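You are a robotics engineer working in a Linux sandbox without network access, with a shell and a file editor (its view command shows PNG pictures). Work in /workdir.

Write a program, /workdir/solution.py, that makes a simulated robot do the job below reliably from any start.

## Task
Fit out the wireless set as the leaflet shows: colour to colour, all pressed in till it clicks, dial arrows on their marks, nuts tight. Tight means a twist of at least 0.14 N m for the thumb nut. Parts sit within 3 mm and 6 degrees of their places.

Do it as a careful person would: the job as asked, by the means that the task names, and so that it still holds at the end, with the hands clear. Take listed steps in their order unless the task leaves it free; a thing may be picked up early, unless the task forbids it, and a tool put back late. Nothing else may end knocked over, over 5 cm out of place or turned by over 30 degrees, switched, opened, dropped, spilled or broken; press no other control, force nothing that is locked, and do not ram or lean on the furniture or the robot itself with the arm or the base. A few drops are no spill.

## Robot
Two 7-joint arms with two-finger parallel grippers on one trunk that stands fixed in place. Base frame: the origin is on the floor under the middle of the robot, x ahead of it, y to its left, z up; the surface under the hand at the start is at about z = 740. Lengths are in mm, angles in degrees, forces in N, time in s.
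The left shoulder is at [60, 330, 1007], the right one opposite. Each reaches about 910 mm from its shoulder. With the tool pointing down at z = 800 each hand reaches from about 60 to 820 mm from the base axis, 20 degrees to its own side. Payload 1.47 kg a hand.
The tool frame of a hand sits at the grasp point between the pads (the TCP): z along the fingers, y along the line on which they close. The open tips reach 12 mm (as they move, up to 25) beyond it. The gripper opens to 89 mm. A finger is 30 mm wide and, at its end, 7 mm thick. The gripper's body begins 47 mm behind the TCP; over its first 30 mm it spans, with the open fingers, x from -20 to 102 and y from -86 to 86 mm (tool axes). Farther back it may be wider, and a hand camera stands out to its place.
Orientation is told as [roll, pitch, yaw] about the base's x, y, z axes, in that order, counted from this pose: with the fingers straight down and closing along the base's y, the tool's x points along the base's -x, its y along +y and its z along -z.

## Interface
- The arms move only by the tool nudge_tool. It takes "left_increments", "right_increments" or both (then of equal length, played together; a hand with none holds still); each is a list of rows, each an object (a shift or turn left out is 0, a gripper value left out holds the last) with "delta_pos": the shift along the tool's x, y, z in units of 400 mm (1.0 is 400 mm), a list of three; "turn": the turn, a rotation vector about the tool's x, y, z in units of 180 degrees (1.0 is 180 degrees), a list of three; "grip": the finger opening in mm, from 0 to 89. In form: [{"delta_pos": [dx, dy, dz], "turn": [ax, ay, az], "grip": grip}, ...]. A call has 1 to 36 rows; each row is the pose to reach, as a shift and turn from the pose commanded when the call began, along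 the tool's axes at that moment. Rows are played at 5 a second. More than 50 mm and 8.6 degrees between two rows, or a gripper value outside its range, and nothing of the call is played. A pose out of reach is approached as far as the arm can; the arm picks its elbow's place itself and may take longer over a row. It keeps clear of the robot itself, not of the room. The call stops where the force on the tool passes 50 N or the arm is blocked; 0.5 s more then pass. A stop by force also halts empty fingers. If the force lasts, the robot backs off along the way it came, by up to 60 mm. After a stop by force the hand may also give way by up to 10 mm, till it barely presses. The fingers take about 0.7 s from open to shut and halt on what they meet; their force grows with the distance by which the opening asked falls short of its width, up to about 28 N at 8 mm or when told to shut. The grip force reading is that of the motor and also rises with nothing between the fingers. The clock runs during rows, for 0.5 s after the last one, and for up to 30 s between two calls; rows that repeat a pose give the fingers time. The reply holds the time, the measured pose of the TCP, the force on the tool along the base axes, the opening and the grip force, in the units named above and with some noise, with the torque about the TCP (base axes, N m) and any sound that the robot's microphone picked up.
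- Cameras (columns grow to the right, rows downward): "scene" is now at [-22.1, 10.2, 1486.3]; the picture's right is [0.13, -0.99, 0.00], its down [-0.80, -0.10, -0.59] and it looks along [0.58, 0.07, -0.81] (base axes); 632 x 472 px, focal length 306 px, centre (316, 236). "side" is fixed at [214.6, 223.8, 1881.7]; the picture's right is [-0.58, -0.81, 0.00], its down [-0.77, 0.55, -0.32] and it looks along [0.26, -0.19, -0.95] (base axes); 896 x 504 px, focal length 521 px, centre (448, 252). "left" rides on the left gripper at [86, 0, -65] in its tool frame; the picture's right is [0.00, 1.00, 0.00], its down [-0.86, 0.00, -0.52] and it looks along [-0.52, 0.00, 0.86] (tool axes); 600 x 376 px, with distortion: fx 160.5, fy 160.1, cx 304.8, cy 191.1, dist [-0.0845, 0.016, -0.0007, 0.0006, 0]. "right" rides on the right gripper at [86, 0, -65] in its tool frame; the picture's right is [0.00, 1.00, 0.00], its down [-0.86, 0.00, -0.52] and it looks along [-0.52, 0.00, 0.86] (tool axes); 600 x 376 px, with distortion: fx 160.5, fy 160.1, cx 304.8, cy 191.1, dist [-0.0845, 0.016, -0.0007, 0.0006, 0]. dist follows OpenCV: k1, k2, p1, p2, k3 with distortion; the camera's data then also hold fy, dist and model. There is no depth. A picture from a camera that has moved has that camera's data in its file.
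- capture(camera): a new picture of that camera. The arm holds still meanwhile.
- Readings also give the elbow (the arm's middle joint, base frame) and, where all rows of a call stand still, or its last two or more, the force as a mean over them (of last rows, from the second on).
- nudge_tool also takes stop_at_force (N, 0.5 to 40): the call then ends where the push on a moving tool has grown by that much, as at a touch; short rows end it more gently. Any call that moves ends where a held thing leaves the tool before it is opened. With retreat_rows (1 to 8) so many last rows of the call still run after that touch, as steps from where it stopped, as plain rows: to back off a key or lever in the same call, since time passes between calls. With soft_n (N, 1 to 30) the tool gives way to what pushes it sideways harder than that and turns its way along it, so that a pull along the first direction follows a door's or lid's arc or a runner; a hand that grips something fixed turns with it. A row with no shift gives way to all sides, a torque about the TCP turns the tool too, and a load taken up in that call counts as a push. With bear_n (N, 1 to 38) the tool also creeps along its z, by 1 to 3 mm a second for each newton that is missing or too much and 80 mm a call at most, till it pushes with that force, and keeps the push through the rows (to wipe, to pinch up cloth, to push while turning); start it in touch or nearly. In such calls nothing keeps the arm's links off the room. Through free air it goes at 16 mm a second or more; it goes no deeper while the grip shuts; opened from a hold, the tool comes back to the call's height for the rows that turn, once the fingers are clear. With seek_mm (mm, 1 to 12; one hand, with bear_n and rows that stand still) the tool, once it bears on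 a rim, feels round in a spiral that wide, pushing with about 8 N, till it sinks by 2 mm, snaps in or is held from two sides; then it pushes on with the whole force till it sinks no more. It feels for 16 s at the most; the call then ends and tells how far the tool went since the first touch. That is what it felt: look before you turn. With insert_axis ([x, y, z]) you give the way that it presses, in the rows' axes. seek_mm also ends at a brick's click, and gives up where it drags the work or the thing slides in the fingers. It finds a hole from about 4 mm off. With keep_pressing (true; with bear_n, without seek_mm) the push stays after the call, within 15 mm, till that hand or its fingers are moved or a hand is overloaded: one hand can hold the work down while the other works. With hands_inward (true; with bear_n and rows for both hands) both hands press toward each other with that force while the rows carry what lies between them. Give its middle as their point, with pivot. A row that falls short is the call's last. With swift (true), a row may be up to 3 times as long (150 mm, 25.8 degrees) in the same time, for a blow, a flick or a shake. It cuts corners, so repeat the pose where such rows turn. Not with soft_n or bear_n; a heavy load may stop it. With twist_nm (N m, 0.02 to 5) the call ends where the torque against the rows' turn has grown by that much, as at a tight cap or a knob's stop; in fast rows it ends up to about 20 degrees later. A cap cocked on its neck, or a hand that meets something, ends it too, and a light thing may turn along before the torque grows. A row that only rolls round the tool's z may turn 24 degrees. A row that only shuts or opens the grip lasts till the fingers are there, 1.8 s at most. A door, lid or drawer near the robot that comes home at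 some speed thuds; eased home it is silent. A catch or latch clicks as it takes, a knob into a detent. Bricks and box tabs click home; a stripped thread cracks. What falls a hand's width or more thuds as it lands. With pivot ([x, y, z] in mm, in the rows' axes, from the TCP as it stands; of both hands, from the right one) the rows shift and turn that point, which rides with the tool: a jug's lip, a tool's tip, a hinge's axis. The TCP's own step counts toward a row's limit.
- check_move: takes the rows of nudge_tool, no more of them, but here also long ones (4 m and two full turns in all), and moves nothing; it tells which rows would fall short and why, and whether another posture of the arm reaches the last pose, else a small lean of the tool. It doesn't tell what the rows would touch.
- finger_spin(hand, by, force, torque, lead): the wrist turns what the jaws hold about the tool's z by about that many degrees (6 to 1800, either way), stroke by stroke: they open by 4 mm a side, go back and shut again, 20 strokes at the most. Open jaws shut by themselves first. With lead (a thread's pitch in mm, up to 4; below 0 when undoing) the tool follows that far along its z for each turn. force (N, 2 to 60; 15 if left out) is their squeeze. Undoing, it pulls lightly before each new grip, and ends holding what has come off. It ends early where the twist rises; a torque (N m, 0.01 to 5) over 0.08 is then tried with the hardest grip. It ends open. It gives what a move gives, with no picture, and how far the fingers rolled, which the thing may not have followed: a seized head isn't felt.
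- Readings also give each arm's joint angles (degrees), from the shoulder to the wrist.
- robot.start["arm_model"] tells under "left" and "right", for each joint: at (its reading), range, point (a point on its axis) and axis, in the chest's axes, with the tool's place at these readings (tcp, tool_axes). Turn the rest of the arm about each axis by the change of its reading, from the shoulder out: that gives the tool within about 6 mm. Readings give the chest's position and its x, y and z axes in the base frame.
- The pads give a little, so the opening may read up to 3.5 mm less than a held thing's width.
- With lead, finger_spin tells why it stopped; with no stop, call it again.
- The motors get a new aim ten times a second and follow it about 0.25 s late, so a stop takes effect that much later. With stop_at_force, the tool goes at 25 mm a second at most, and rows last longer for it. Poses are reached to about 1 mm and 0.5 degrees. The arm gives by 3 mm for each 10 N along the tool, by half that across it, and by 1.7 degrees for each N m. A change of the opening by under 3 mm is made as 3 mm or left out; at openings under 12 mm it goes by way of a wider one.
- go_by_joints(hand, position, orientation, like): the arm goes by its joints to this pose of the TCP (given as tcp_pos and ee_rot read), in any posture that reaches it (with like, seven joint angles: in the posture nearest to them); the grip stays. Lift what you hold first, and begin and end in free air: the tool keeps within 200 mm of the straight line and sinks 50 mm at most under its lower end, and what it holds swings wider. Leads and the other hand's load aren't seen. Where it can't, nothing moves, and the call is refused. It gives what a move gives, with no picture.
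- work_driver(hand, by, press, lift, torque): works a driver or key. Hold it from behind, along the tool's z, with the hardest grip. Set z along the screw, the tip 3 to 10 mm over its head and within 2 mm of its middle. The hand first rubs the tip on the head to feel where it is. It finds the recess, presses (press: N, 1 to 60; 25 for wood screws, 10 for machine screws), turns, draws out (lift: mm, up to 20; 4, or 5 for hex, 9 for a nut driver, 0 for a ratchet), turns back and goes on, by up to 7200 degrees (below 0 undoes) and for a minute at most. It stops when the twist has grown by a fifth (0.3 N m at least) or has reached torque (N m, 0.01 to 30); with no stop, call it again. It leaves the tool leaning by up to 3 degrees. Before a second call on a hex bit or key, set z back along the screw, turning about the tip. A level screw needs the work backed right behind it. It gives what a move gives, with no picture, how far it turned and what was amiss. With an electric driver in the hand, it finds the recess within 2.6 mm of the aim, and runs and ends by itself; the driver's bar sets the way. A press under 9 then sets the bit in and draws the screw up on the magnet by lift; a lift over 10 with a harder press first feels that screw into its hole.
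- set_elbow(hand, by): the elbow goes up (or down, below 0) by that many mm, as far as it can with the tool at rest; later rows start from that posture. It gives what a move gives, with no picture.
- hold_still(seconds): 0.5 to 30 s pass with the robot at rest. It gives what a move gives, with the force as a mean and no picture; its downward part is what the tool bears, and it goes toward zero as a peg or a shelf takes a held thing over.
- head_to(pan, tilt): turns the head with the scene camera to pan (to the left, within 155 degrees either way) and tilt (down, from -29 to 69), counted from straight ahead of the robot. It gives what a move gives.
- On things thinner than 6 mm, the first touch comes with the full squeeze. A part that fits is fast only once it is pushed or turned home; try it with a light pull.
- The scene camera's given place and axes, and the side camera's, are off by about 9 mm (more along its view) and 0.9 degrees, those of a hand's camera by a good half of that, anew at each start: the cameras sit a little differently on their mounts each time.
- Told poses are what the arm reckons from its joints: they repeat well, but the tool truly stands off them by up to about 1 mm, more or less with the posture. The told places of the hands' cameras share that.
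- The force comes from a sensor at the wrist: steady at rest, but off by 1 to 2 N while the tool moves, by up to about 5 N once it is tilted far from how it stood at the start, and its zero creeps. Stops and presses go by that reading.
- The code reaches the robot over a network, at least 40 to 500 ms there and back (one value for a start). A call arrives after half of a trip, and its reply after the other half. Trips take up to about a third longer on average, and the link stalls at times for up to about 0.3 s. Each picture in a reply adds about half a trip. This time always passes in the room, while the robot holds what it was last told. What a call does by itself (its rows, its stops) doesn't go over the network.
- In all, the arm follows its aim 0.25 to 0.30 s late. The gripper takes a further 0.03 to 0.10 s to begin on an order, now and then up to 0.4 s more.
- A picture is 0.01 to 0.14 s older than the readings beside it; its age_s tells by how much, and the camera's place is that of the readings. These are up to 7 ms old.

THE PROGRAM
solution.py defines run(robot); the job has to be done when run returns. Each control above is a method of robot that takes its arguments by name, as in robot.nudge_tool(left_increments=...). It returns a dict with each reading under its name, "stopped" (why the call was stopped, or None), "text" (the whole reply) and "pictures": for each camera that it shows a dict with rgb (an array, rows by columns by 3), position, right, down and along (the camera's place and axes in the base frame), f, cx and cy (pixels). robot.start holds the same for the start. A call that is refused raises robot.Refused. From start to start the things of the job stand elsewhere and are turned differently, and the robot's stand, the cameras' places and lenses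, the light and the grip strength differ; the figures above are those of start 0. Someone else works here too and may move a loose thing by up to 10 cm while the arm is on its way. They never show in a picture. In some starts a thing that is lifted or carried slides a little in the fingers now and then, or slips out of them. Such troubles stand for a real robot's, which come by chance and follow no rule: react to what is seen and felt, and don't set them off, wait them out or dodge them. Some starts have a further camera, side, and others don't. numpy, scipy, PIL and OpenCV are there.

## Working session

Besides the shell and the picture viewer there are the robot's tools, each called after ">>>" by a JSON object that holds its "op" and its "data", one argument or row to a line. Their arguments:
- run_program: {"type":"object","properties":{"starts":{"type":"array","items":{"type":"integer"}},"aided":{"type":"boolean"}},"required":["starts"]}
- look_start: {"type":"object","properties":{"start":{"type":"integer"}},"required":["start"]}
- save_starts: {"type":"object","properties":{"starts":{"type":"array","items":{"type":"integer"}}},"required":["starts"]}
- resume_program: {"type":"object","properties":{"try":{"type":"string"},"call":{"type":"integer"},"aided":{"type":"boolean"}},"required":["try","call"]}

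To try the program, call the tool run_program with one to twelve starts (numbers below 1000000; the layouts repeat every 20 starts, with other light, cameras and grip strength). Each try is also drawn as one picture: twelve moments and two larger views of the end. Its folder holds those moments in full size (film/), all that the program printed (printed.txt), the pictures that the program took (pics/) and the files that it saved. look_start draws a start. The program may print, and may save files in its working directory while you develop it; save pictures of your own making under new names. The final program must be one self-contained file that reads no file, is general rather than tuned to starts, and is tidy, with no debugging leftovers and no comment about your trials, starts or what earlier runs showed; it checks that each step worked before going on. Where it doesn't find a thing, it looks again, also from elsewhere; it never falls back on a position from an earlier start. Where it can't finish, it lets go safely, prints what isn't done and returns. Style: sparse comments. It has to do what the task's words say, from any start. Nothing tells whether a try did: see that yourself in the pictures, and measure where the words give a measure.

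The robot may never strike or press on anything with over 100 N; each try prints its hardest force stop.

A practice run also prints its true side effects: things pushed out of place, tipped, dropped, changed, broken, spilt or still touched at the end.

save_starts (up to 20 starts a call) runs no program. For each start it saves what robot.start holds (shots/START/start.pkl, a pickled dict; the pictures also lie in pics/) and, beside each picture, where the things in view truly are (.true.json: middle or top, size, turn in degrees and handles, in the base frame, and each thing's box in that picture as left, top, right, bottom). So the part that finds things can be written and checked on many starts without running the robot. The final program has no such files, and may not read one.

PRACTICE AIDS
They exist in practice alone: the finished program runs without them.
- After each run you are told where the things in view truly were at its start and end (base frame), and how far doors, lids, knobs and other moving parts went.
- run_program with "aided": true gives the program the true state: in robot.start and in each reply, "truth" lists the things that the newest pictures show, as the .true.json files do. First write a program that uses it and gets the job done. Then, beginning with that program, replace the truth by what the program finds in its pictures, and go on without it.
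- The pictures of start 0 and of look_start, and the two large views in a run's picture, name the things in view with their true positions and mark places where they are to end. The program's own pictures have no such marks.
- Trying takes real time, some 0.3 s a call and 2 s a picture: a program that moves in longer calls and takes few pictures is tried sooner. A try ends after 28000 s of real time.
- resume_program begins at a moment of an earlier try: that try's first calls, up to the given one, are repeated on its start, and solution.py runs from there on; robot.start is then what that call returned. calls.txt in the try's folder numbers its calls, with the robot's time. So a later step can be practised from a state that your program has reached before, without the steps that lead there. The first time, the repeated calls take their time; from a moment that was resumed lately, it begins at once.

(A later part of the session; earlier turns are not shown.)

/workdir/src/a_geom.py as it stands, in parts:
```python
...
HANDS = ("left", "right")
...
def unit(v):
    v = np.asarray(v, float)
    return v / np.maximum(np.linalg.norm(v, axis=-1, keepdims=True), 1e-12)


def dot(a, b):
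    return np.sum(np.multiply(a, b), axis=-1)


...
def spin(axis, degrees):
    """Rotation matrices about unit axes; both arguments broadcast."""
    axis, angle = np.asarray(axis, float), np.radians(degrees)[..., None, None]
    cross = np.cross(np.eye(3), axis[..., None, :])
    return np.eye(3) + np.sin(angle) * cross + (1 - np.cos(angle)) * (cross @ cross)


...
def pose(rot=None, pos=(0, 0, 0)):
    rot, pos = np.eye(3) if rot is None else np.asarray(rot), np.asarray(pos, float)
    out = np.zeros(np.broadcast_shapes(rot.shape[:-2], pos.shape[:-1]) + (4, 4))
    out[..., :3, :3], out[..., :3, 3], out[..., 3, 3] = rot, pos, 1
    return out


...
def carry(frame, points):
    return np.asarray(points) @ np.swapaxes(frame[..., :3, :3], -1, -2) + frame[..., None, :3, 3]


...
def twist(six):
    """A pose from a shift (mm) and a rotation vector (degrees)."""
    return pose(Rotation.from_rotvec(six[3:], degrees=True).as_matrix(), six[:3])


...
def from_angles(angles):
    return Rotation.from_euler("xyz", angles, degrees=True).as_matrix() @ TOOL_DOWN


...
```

View /workdir/v/a.png

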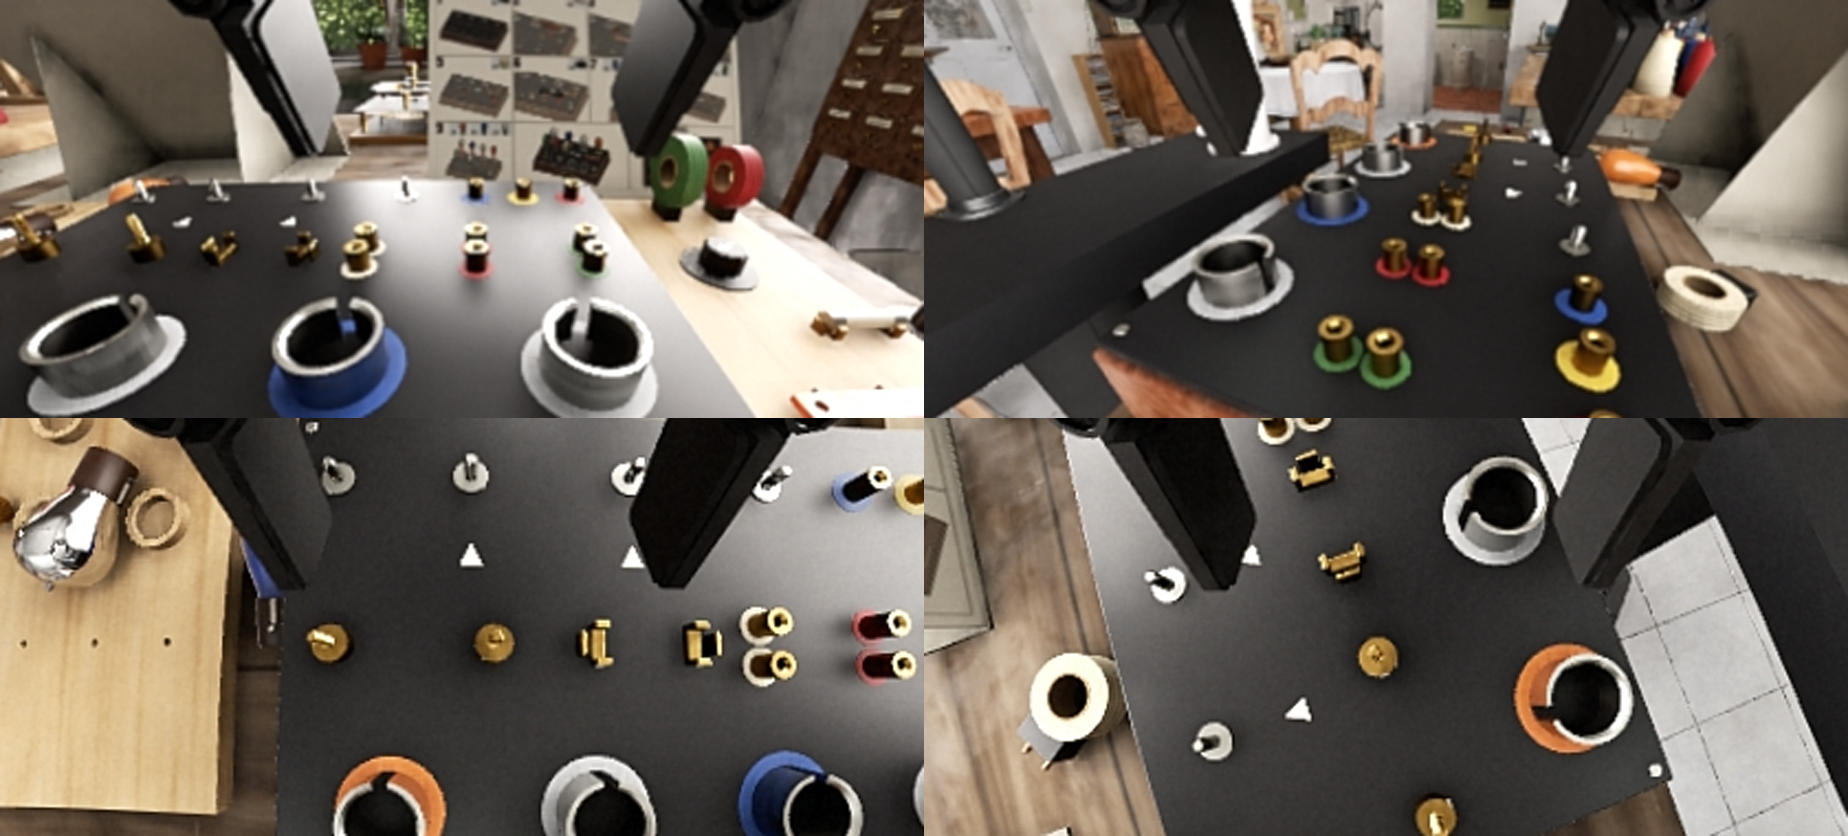

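```bash
cd /workdir; cat > src/c_view.py <<'EOF'

# ---------------------------------------------------------------- cameras

class View:
    """One picture; `mounts` holds each camera's estimated error in its own axes."""

    def __init__(self, camera, picture, mounts, tool=None, width=None):
        axes = np.column_stack([picture["right"], picture["down"], picture["along"]])
        self.told = pose(Rotation.from_matrix(axes).as_matrix(), picture["position"])
        self.camera, self.mounts, self.tool, self.width = camera, mounts, tool, width
        self.rgb = np.asarray(picture["rgb"])
        self.image = self.rgb.astype(np.float32)
        self.focus = np.array([picture["f"], picture.get("fy", picture["f"])], float)
        self.centre = np.array([picture["cx"], picture["cy"]], float) - 0.5
        self.lens = np.array(picture.get("dist", np.zeros(5)), float)

    @property
    def frame(self):
        return self.told @ self.mounts[self.camera]

    @property
    def eye(self):
        return self.frame[:3, 3]

    def project(self, points, frame=None):
        frame = self.frame if frame is None else frame
        local = (np.asarray(points) - frame[:3, 3]) @ frame[:3, :3]
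        depth = np.maximum(local[..., 2], 1e-3)
        x, y = np.clip(local[..., 0] / depth, -5, 5), np.clip(local[..., 1] / depth, -5, 5)
        k1, k2, p1, p2, k3 = self.lens
        r2 = x * x + y * y
        gain = 1 + r2 * (k1 + r2 * (k2 + r2 * k3))
        u = x * gain + 2 * p1 * x * y + p2 * (r2 + 2 * x * x)
        v = y * gain + 2 * p2 * x * y + p1 * (r2 + 2 * y * y)
        return np.stack([u, v], axis=-1) * self.focus + self.centre

    def rays(self, pixels):
        pixels = np.asarray(pixels, float)
        flat = ((pixels - self.centre) / self.focus).reshape(-1, 1, 2)
        flat = cv2.undistortPointsIter(flat, np.eye(3), self.lens, None, None, (cv2.TERM_CRITERIA_COUNT, 20, 0))
        return unit(np.c_[flat[:, 0], np.ones(len(flat))] @ self.frame[:3, :3].T).reshape(pixels.shape[:-1] + (3,))

    def on_level(self, pixels, z):
        rays = self.rays(pixels)
        return self.eye + rays * ((z - self.eye[2]) / np.minimum(rays[..., 2], -1e-3))[..., None]

    def sample(self, pixels, layer=None):
        """Bilinear values of the picture, or of a layer of its size, at pixels[..., 2]."""
        layer = self.image if layer is None else layer
        flat = np.asarray(pixels, np.float32).reshape(-1, 2)
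        grid = np.resize(flat, (len(flat) // 1024 + 1, 1024, 2))
        values = cv2.remap(layer, grid, None, cv2.INTER_LINEAR, borderMode=cv2.BORDER_REPLICATE)
        return values.reshape(-1, *layer.shape[2:])[:len(flat)].reshape(np.shape(pixels)[:-1] + layer.shape[2:])

EOF
cat > dev/base.py <<'EOF'
import pickle,glob,time,sys,json,os
for _f in sorted(glob.glob('/workdir/src/*.py')):
    exec(compile(open(_f).read(),_f,'exec'))
np.set_printoptions(precision=2,suppress=True,linewidth=170)
def new_mounts(): return {c:np.eye(4) for c in ('left','right','scene','side')}
def load(f,mounts):
    p=pickle.load(open(f,'rb')); c=p['cam']; l=p['last']
    tool=pose(from_angles(l[c+'_ee_rot']),l[c+'_tcp_pos']) if c in HANDS else None
    v=View(c,p,mounts,tool,l.get(c+'_grip_width')); v.file=f; v.raw=p
    return v
def ortho(v,F,x0,x1,y0,y1,z,s):
    xs,ys=np.meshgrid(np.arange(x0,x1,1/s),np.arange(y1,y0,-1/s))
    P=carry(F,np.stack([xs,ys,xs*0+z],-1).reshape(-1,3)).reshape(xs.shape+(3,))
    return v.sample(v.project(P))
def save(f,rgb): cv2.imwrite(f,np.clip(rgb,0,255).astype(np.uint8)[...,::-1])
def tile(ims,cols):
    H=max(i.shape[0] for i in ims); W=max(i.shape[1] for i in ims)
    ims=[cv2.copyMakeBorder(np.ascontiguousarray(i),0,H-i.shape[0],0,W-i.shape[1],cv2.BORDER_CONSTANT) for i in ims]
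    while len(ims)%cols: ims.append(ims[0]*0)
    return np.vstack([np.hstack(ims[r:r+cols]) for r in range(0,len(ims),cols)])
EOF
cat > dev/t1.py <<'EOF'
exec(open('dev/base.py').read())
M=new_mounts()
V=[load(f,M) for f in sorted(glob.glob('runs/004_start0/shot_*case.pkl'))]
F=pose(spin(Z,90),[508,53,0])
for h in HANDS:
    for z in range(790,836,3):
        O=np.array([ortho(v,F,*((-160,-20) if h=='right' else (20,160)),-100,100,z,1) for v in V if v.camera==h])
        print(z,round(float(np.abs(O-np.median(O,0)).mean()),1),end='; ')
    print()
O=[np.median([ortho(v,F,-205,205,-130,130,ZZ,3.5) for v in V],0) for ZZ in (820,)]
im=O[0].copy()
for x in range(-200,201,50): im[:,int((x+205)*3.5)]=(0,255,0)
for y in range(-100,101,50): im[int((130-y)*3.5)]=(0,255,0)
save('v/a.png',im)
EOF
python3 dev/t1.py
```

```text
790 29.6; 793 30.2; 796 30.8; 799 31.3; 802 31.8; 805 32.2; 808 32.8; 811 33.5; 814 34.3; 817 35.2; 820 36.1; 823 37.0; 826 37.9; 829 39.1; 832 40.5; 835 41.7; 
790 29.1; 793 29.6; 796 30.0; 799 30.4; 802 30.8; 805 31.1; 808 31.4; 811 31.6; 814 31.5; 817 31.1; 820 30.3; 823 30.6; 826 31.9; 829 32.7; 832 32.7; 835 32.6; 
```

View /workdir/v/a.png

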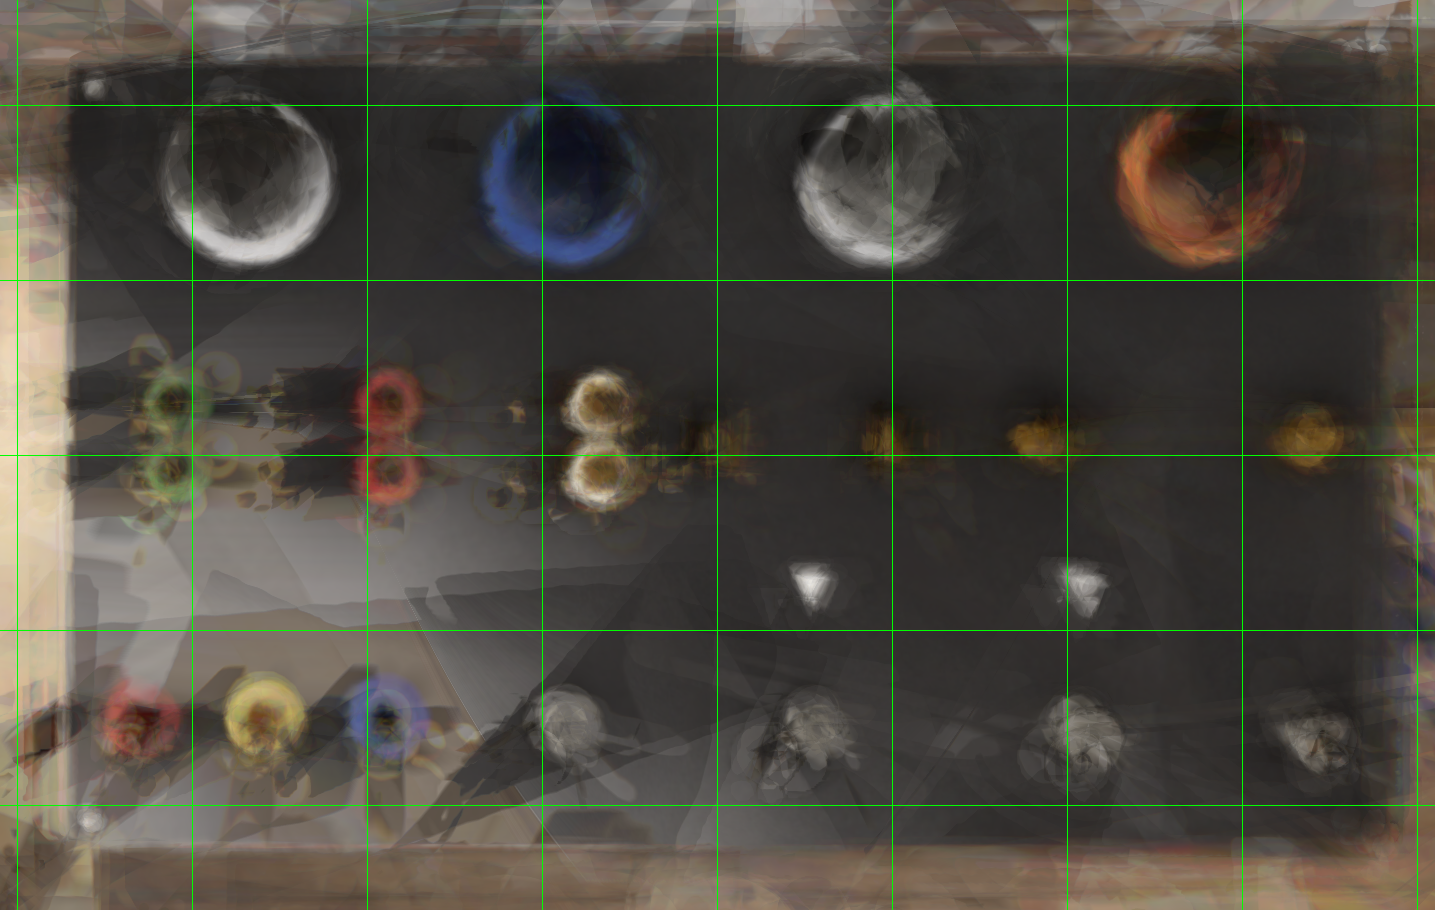

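```bash
cd /workdir; cat > dev/t2.py <<'EOF'
exec(open('dev/base.py').read())
M=new_mounts()
V=[load(f,M) for f in sorted(glob.glob('runs/004_start0/shot_*case.pkl'))]
F=pose(spin(Z,90),[508,53,0])
fm=np.zeros((376,600),np.uint8)
poly=np.array([(238,218),(250,245),(230,295),(205,376),(40,376),(145,275),(210,216)])
cv2.fillPoly(fm,[poly,poly*[-1,1]+[606,0]],1); fm[330:]=1; fm[:22]=1; fm[:,:6]=1; fm[:,-6:]=1
fm=fm.astype(np.float32)
xy=dict(v0=(-135,78),v1=(-45,78),v2=(45,78),v3=(135,78),g0=(-155,15),g1=(-155,-5),r0=(-94,15),r1=(-94,-5),c0=(-33,15),c1=(-33,-5),
 p0=(-165,-78),p1=(-130,-78),p2=(-95,-78),s0=(-43,-78),s1=(27,-78),s2=(103,-78),s3=(170,-78),n0=(95,5),n1=(168,5),w0=(-180,105),w1=(180,105),w2=(-180,-105),w3=(180,-105))
grp=lambda k:{'g':'c','r':'c'}.get(k[0],k[0])
# circles: group, z, r ; occluder r, top
circ=dict(vb=['v',820,24],vt=['v',844,19],vi=['v',844,15],cb=['c',820,9],ct=['c',834,5.5],pb=['p',820,11],pt=['p',834,5.5],sb=['s',820,8],nb=['n',828,9],wb=['w',820,3])
occ=dict(v=(19.5,844),c=(6,835),p=(6,835),s=(3.5,838),n=(3.5,844))
ang=np.radians(np.arange(0,360,10)); U=np.c_[np.cos(ang),np.sin(ang),0*ang]
keys=list(xy); ck=list(circ)
th=np.r_[np.zeros(12),np.array([xy[k] for k in keys],float).ravel(),np.array([circ[c][1:] for c in ck],float).ravel(),0,0]
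S=[(keys.index(k),ck.index(c),a) for k in keys for c in ck if circ[c][0]==grp(k) for a in range(36)]
S=np.array(S)
def pts(th,dr=0):
    XY=th[12:12+2*len(keys)].reshape(-1,2); ZR=th[12+2*len(keys):-2].reshape(-1,2)
    return carry(F,np.c_[XY[S[:,0]],ZR[S[:,1],0]]+U[S[:,2]]*(ZR[S[:,1],1:2]+dr))
sign=np.array([-1 if c=='vi' else 1 for c in ck])[S[:,1]]
def setm(th): M['left']=twist(th[:6]); M['right']=twist(th[6:12])
th0=th.copy()
for it,rng in enumerate([8,6,5,4,3,2.5,2,2,2]):
    setm(th); P=pts(th); obs=[]
    XY=carry(F,np.c_[th[12:12+2*len(keys)].reshape(-1,2),np.zeros(len(keys))])
    Tn=np.cross(Z,U[S[:,2]]@F[:3,:3].T)
    for v in V:
        uv=v.project(P); t=unit(v.project(P+0.1*Tn)-uv); n=np.c_[t[:,1],-t[:,0]]
        n*=np.sign(dot(n,v.project(pts(th,0.1))-uv))[:,None]*sign[:,None]
        ok=(uv>5).all(1)&(uv<[594,370]).all(1)&(v.sample(uv,fm)<.1)&(np.linalg.norm(P-v.eye,axis=1)<260)
        for i,k in enumerate(keys):
            if grp(k) not in occ: continue
            r,top=occ[grp(k)]
            d=v.eye-P; tmax=np.clip((top-P[:,2])/d[:,2],0,1)
            tt=np.clip(dot(XY[i,:2]-P[:,:2],d[:,:2])/dot(d[:,:2],d[:,:2]),0,tmax)
            hit=(np.linalg.norm(P[:,:2]+d[:,:2]*tt[:,None]-XY[i,:2],axis=1)<r+1.5)&(top-P[:,2]>6)
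            ok&=~hit
        top=np.isin(S[:,1],[ck.index(c) for c in('vt','ct','pt','nb')])
        far=dot(U[S[:,2]]@F[:3,:3].T,unit(v.eye-P))<0.1
        ok&=~top|far
        ok&=~((S[:,1]==ck.index('vi'))&~far&False)
        if it<3: ok&=np.isin(S[:,1],[ck.index(c) for c in('vb','cb','pb','sb')])
        s=np.arange(-rng-1,rng+1.01,.25)
        prof=v.sample(uv[:,None]+n[:,None]*s[None,:,None])
        g=prof[:,:-8]-prof[:,8:]; g=np.linalg.norm(g,axis=2)*(g.max(2)>-g.min(2))
        g=ndimage.gaussian_filter1d(g,1.5,axis=1); j=g.argmax(1); ok&=(j>0)&(j<g.shape[1]-1)&(g.max(1)>30)
        j=np.clip(j,1,g.shape[1]-2); ii=np.arange(len(j)); a,b_,c=g[ii,j-1],g[ii,j],g[ii,j+1]
        off=s[4:-4][j]+.25*.5*(a-c)/np.minimum(a-2*b_+c,-1e-6)
        obs.append((v,np.nonzero(ok)[0],(uv+n*off[:,None])[ok],n[ok]))
    def res(t):
        setm(t); P=pts(t)
        r=[dot(v.project(P[i])-u,n)+t[-1 if v.camera=='left' else -2] for v,i,u,n in obs]
        return np.concatenate(r+[(t-th0)*(0.02 if it>2 else 0.3)])
    sol=least_squares(res,th,loss='cauchy',f_scale=max(.3,rng/5),max_nfev=12); th=sol.x
    print(it,len(sol.fun),np.median(np.abs(sol.fun)),th[:12],th[-2:])
for k,v in zip(keys,th[12:12+2*len(keys)].reshape(-1,2)): print(k,v,end='; ')
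print()
for k,v in zip(ck,th[12+2*len(keys):-2].reshape(-1,2)): print(k,v,end='; ')
setm(th); pickle.dump(M,open('dev/m0.pkl','wb'))
for v,i,u,n in obs:
    r=dot(v.project(pts(th)[i])-u,n); w=np.abs(r)<1
    print(v.camera[0],np.linalg.lstsq(np.c_[n[w],np.ones(w.sum())],r[w],rcond=None)[0],end=' ')
ims=[]
for v in (V[0],V[2],V[12],V[16]):
    im=cv2.resize(v.rgb,None,fx=3,fy=3,interpolation=cv2.INTER_CUBIC)
    for u in v.project(pts(th)): cv2.circle(im,tuple(int(x) for x in (u+.5)*3),1,(0,255,0),-1)
    ims.append(im[200:800,450:1350])
save('v/a.png',tile(ims,2))
EOF
time python3 dev/t2.py
```

```text
0 4561 0.33477674003482516 [ 4.15  2.84 10.78 -0.43 -0.51  0.49  1.68 -0.95  2.69  0.35 -0.38 -0.07] [ 0.52 -0.55]
1 5099 0.16888815115280464 [ 2.01  3.79 13.75 -0.37  0.25  0.38  1.62 -1.05  3.21  0.33 -0.36 -0.04] [0.24 0.08]
2 5298 0.14485133965681474 [ 2.02  4.07 13.77 -0.28  0.23  0.33  1.6  -1.02  3.19  0.33 -0.35 -0.04] [0.21 0.17]
3 9437 0.21819819357998738 [ 2.03  4.18 13.64 -0.26  0.24  0.3   1.64 -0.98  3.13  0.34 -0.36 -0.04] [0.27 0.13]
4 9629 0.18059929001198857 [ 2.03  4.2  13.69 -0.24  0.23  0.33  1.61 -1.01  3.13  0.34 -0.36 -0.05] [0.31 0.23]
5 10184 0.17518430363686147 [ 2.05  4.16 13.67 -0.26  0.22  0.33  1.61 -1.02  3.16  0.33 -0.36 -0.03] [0.28 0.18]
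6 9246 0.1651154895255973 [ 2.04  4.15 13.68 -0.26  0.22  0.33  1.61 -1.05  3.14  0.32 -0.36 -0.04] [0.28 0.19]
7 9329 0.16644014845580024 [ 2.04  4.15 13.67 -0.26  0.22  0.33  1.61 -1.03  3.15  0.33 -0.36 -0.03] [0.28 0.19]
8 9351 0.1664900770733348 [ 2.04  4.14 13.67 -0.26  0.22  0.33  1.62 -1.02  3.14  0.33 -0.36 -0.03] [0.28 0.19]
v0 [-134.02   78.64]; v1 [-44.31  78.12]; v2 [45.47 77.5 ]; v3 [135.21  77.01]; g0 [-154.33   15.51]; g1 [-154.44   -3.5 ]; r0 [-94.57  15.08]; r1 [-94.68  -3.94]; c0 [-34.73  14.8 ]; c1 [-34.92  -4.3 ]; p0 [-164.69  -73.6 ]; p1 [-129.92  -73.76]; p2 [-95.06 -74.07]; s0 [-45.13 -74.35]; s1 [ 24.65 -74.76]; s2 [ 99.41 -75.23]; s3 [162.23 -75.52]; n0 [87.63  7.21]; n1 [161.03   6.55]; w0 [-177.79  104.6 ]; w1 [179.22 102.59]; w2 [-179.07 -102.8 ]; w3 [ 177.84 -104.68]; 
vb [818.28  23.86]; vt [844.03  17.77]; vi [841.21  17.2 ]; cb [818.36   8.88]; ct [831.05   5.7 ]; pb [818.82  10.89]; pt [831.4    5.69]; sb [820.29   7.89]; nb [828.26   5.06]; wb [819.1   2.7]; r [ 0.11  0.08 -0.28] r [ 0.06  0.14 -0.29] r [-0.   -0.26 -0.27] r [-0.02  0.12 -0.23] r [ 0.08 -0.07 -0.22] r [ 0.21  0.04 -0.23] r [-0.02  0.   -0.23] r [-0.01  0.01 -0.24] r [-0.11 -0.01 -0.19] r [-0.04  0.08 -0.23] r [-0.15 -0.   -0.26] r [-0.04  0.03 -0.28] l [ 0.11 -0.18 -0.13] l [ 0.19 -0.03 -0.22] l [-0.   -0.04 -0.15] l [-0.09  0.16 -0.19] l [ 0.11  0.15 -0.26] l [-0.11  0.01 -0.17] l [-0.03  0.05 -0.25] l [ 0.03  0.35 -0.21] l [-0.13 -0.11 -0.14] l [ 0.03  0.06 -0.11] l [-0.03  0.01 -0.13] l [ 0.   -0.07 -0.16] 
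real	0m23.357s
user	0m36.325s
sys	0m0.311s
```

View /workdir/v/a.png

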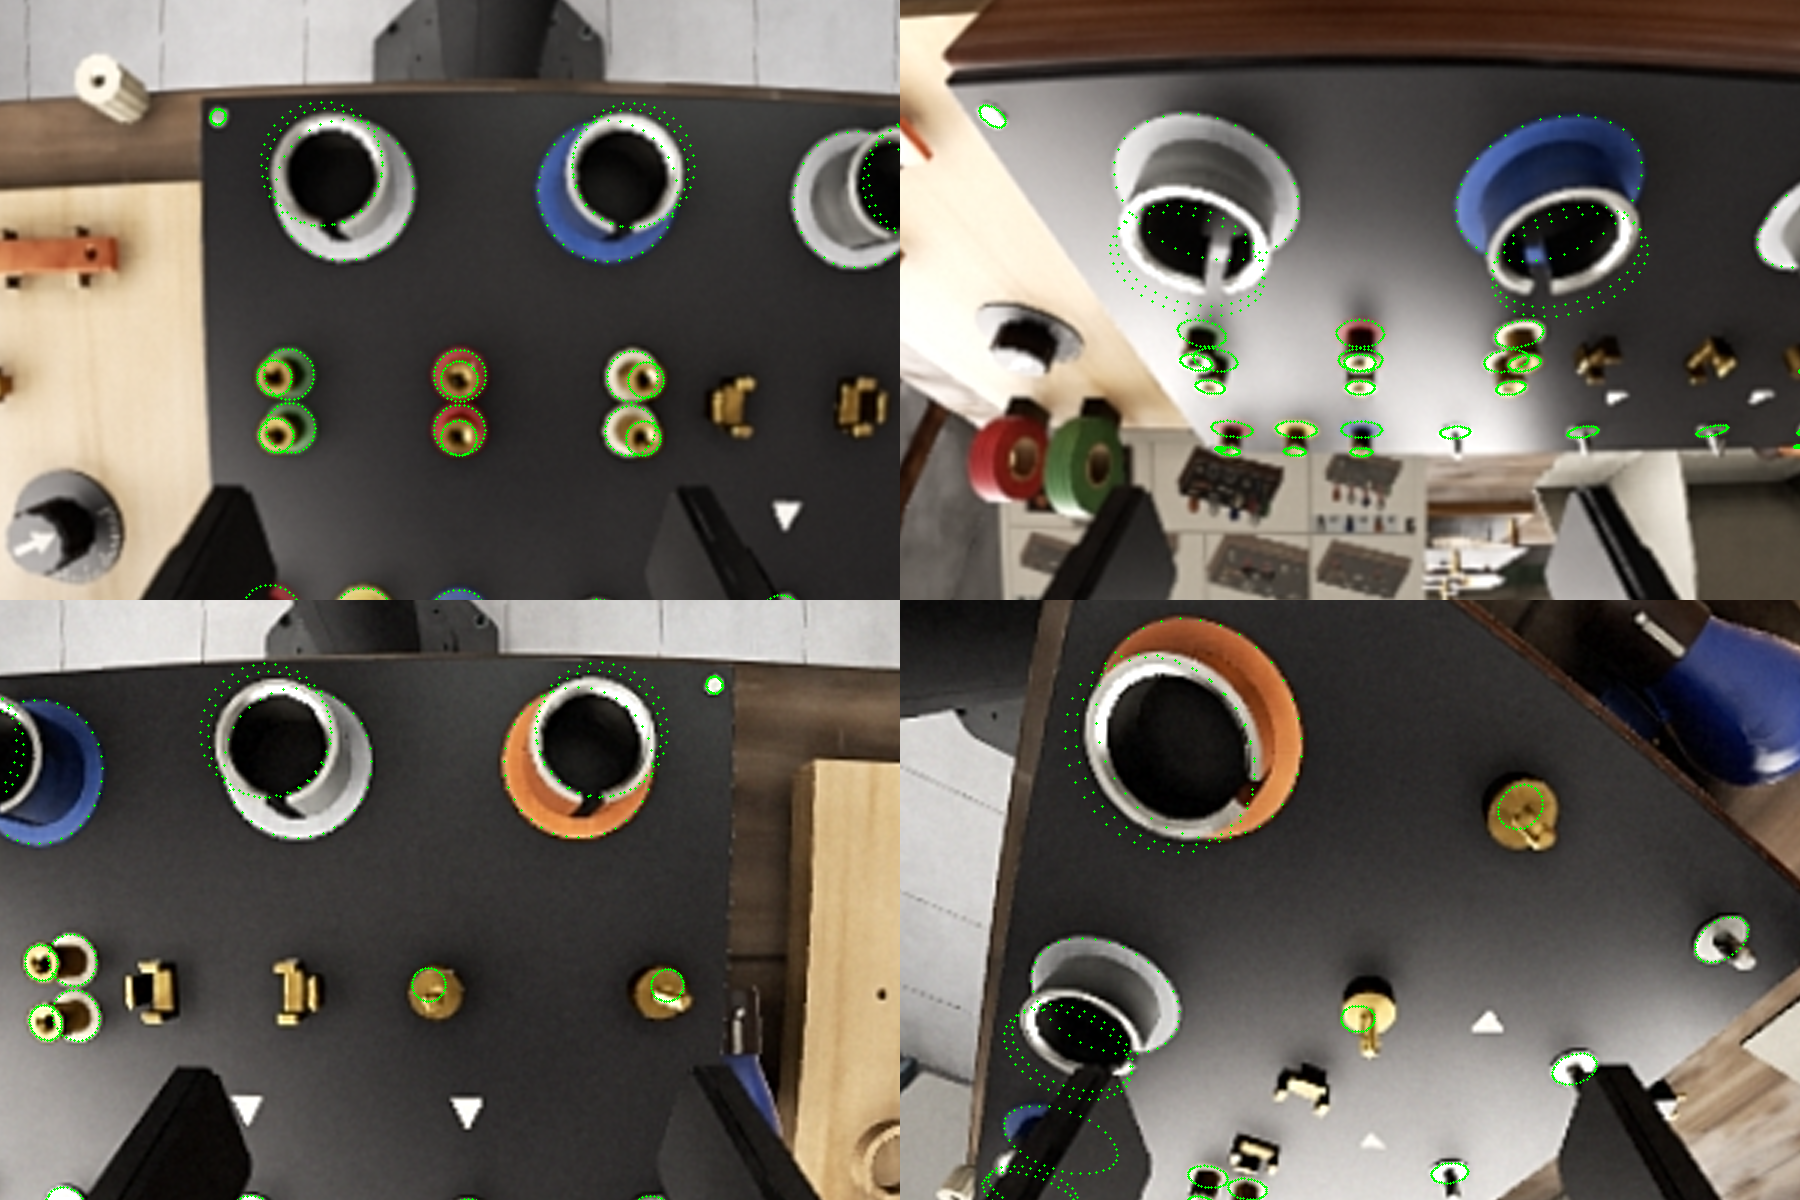

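```bash
cd /workdir; sed -i "s/vt=\['v',844,19\],vi=\['v',844,15\]/vt=['v',838,17.3],vi=['v',838,14]/; s/nb=\['n',828,9\]/nb=['n',827,8]/; s/n0=(95,5),n1=(168,5)/n0=(90,4.5),n1=(160,4)/; s/ct=\['c',834,5.5\]/ct=['c',831,5.7]/; s/pt=\['p',834,5.5\]/pt=['p',831,5.7]/; s/v=(19.5,844)/v=(17.5,838)/; s/(6,835)/(5.7,831)/g" dev/t2.py; python3 dev/t2.py | tail -3 | cut -c1-900
cat > dev/t3.py <<'EOF'
exec(open('dev/base.py').read())
M=pickle.load(open('dev/m0.pkl','rb'))
V={int(os.path.basename(f)[5:8]):load(f,M) for f in sorted(glob.glob('runs/004_start0/shot_*.pkl'))}
def face(v,c,R,s=8,up=Z,grid=5):
    # virtual pinhole looking at c, scale s px/mm at c
    c=np.array(c,float); d=unit(c-v.eye); r=unit(np.cross(d,up)); u=np.cross(r,d)
    xs,ys=np.meshgrid(np.arange(-R[0],R[0],1/s),np.arange(R[1],-R[1],-1/s))
    uv=v.project(c+xs[...,None]*r+ys[...,None]*u).astype(np.float32)
    im=cv2.remap(v.rgb,uv,None,cv2.INTER_CUBIC); im=(255*(im/255.)**.75).astype(np.uint8)
    for x in np.arange(-100,101,grid):
        for y in np.arange(-100,101,grid):
            if abs(x)<R[0] and abs(y)<R[1]: cv2.circle(im,(int((x+R[0])*s),int((R[1]-y)*s)),2 if x==0 or y==0 else 1,(0,255,0),-1)
    cv2.putText(im,'%s el%.0f d%.0f'%(os.path.basename(v.file)[5:8],np.degrees(np.arcsin(-d[2])),np.linalg.norm(c-v.eye)),(3,14),0,.5,(255,0,255),2)
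    return im
F=pose(spin(Z,89.65),[507.9,53.2,0])
def W(*p): return carry(F,[p])[0]
if __name__=='__main__' and len(sys.argv)==1:
    ims=[face(V[i],W(*c),(22,22)) for i,c in [(20,(90,5,830)),(20,(160,5,830)),(20,(25,-75,828)),(20,(2,5,826)),(25,(48,5,826)),(18,(48,5,826)),(25,(100,-75,828)),(2,(-95,5,828)),(2,(-45,78,832)),(18,(135,78,832))]]
    ims+=[face(V[i],c,(22,22)) for i,c in [(30,(365,408,747)),(14,(356,-215,751)),(31,(512,601,747)),(32,(512,601,747)),(32,(439,574,747))]]
    save('v/a.png',tile(ims,5))
EOF
python3 dev/t3.py
```

```text
8 12187 0.1756844272517029 [ 2.07  4.21 13.66 -0.24  0.22  0.35  1.67 -0.88  3.23  0.38 -0.38 -0.03] [0.29 0.21]
v0 [-134.    78.5]; v1 [-44.34  78.06]; v2 [45.46 77.45]; v3 [135.18  76.96]; g0 [-154.3    15.52]; g1 [-154.4    -3.48]; r0 [-94.56  15.09]; r1 [-94.69  -3.91]; c0 [-34.75  14.82]; c1 [-34.94  -4.27]; p0 [-164.66  -73.55]; p1 [-129.91  -73.72]; p2 [-95.07 -74.02]; s0 [-45.18 -74.3 ]; s1 [ 24.6  -74.74]; s2 [ 99.39 -75.22]; s3 [162.2  -75.53]; n0 [89.84  4.58]; n1 [159.69   4.11]; w0 [-177.73  104.57]; w1 [179.24 102.55]; w2 [-179.05 -102.75]; w3 [ 177.79 -104.71]; 
vb [818.33  23.85]; vt [835.83  17.77]; vi [834.5   14.41]; cb [818.39   8.86]; ct [831.05   5.68]; pb [818.85  10.88]; pt [831.4    5.67]; sb [820.32   7.88]; nb [827.04   7.81]; wb [819.15   2.68]; r [ 0.12  0.08 -0.26] r [ 0.05  0.19 -0.3 ] r [ 0.01 -0.23 -0.29] r [ 0.    0.15 -0.23] r [ 0.06 -0.05 -0.24] r [ 0.25  0.02 -0.23] r [-0.01 -0.04 -0.23] r [-0.02 -0.02 -0.26] r [-0.11 -0.01 -0.21] r [-0.01  0.07 -0.27] r [-0.16 -0.02 -0.25] r [-0.06  0.07 -0.29] l [ 0.13 -0.2  -0.15] l [ 0.16  0.   -0.23] l [ 0.02 -0.07 -0.21] l [-0.11  0.12 -0.18] l [ 0.05  0.23 -0.24] l [-0.14  0.04 -0.18] l [-0.09  0.06 -0.23] l [ 0.03  0.31 -0.26] l [-0.11 -0.11 -0.14]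 l [ 0.02 -0.03 -0.14] l [ 0.01  0.03 -0.15] l [-0.03 -0.1  -0.16] 
```

View /workdir/v/a.png

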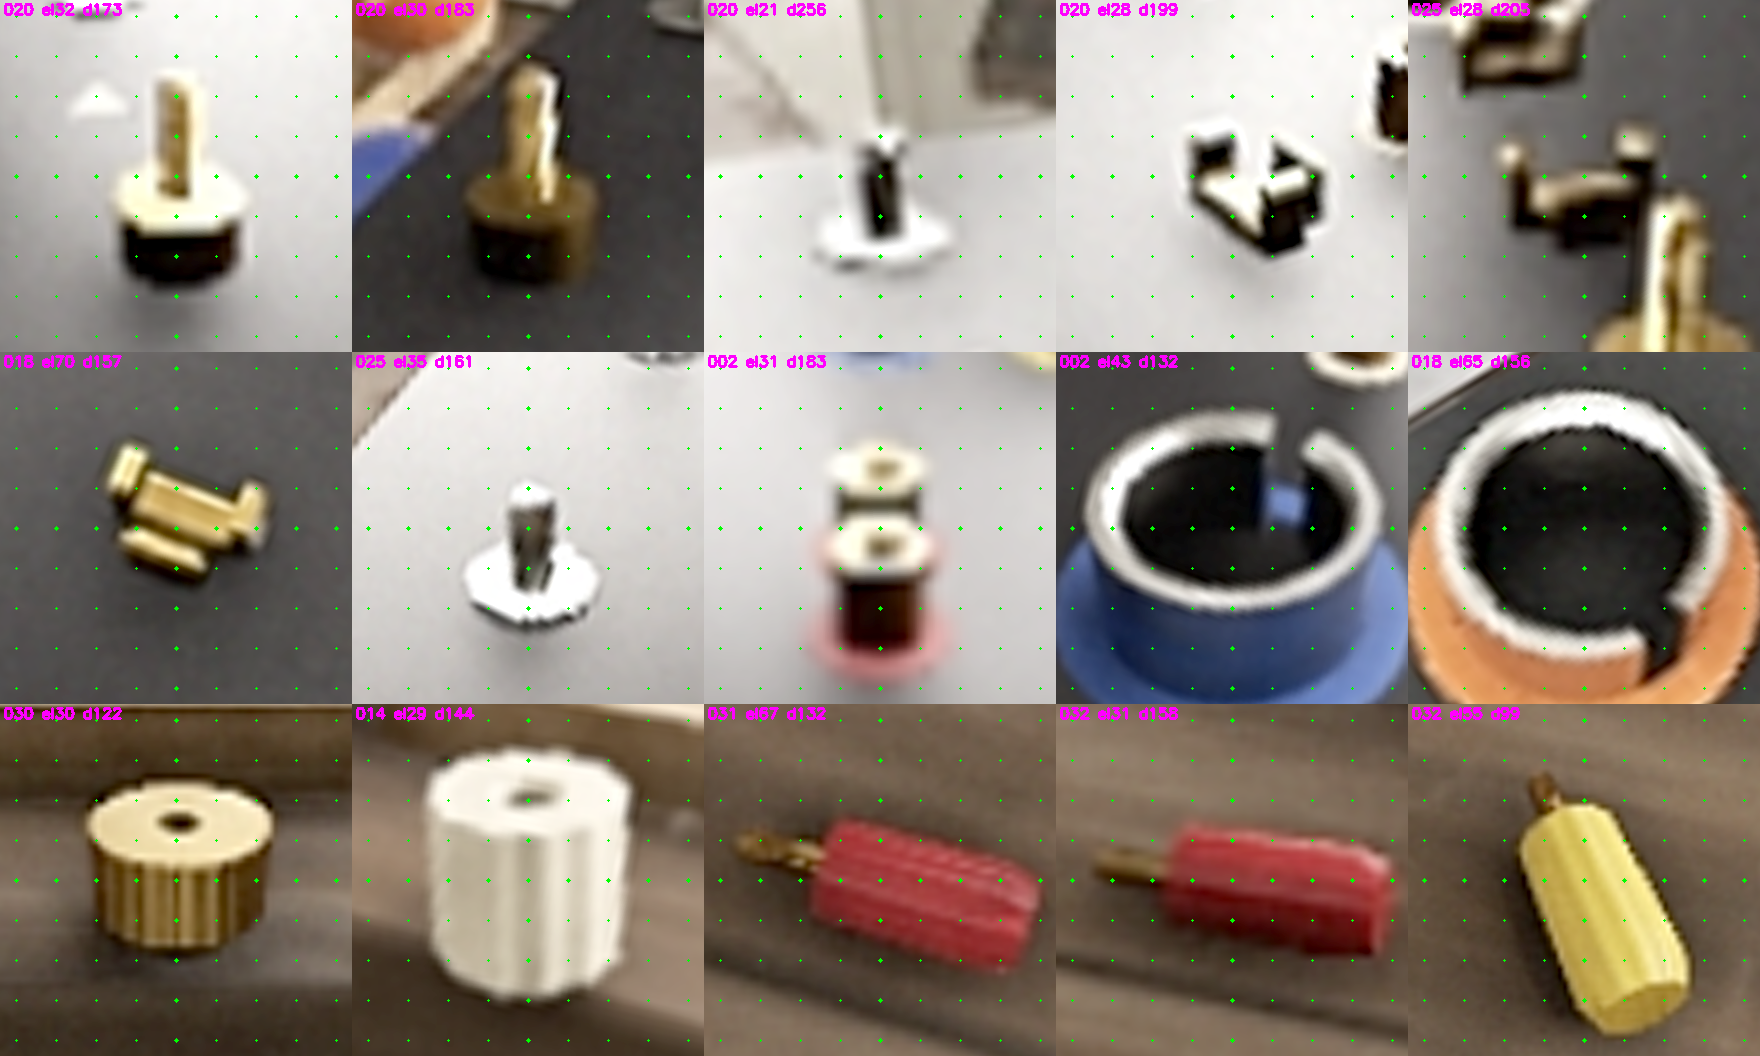

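```bash
cd /workdir; cat > dev/t4.py <<'EOF'
import sys; sys.argv.append('x')
exec(open('dev/t3.py').read())
ims=[face(V[i],c,(54,40),5.4,up) for i,c,up in [(12,(440,-250,766),Z),(13,(440,-250,766),Z),(12,(504,-305,766),Z),(13,(504,-305,766),Z),(15,(578,-248,767),Z),(16,(578,-248,767),X),(33,(594,405,775),spin(Z,18)@Y*-1),(23,(714,98,749),spin(Z,29)@X*1),]]
ims+=[face(V[17],(680,-312,795),(54,44),5.4)]
save('v/a.png',tile(ims,3))
EOF
python3 dev/t4.py
```

```text
(no output)
```

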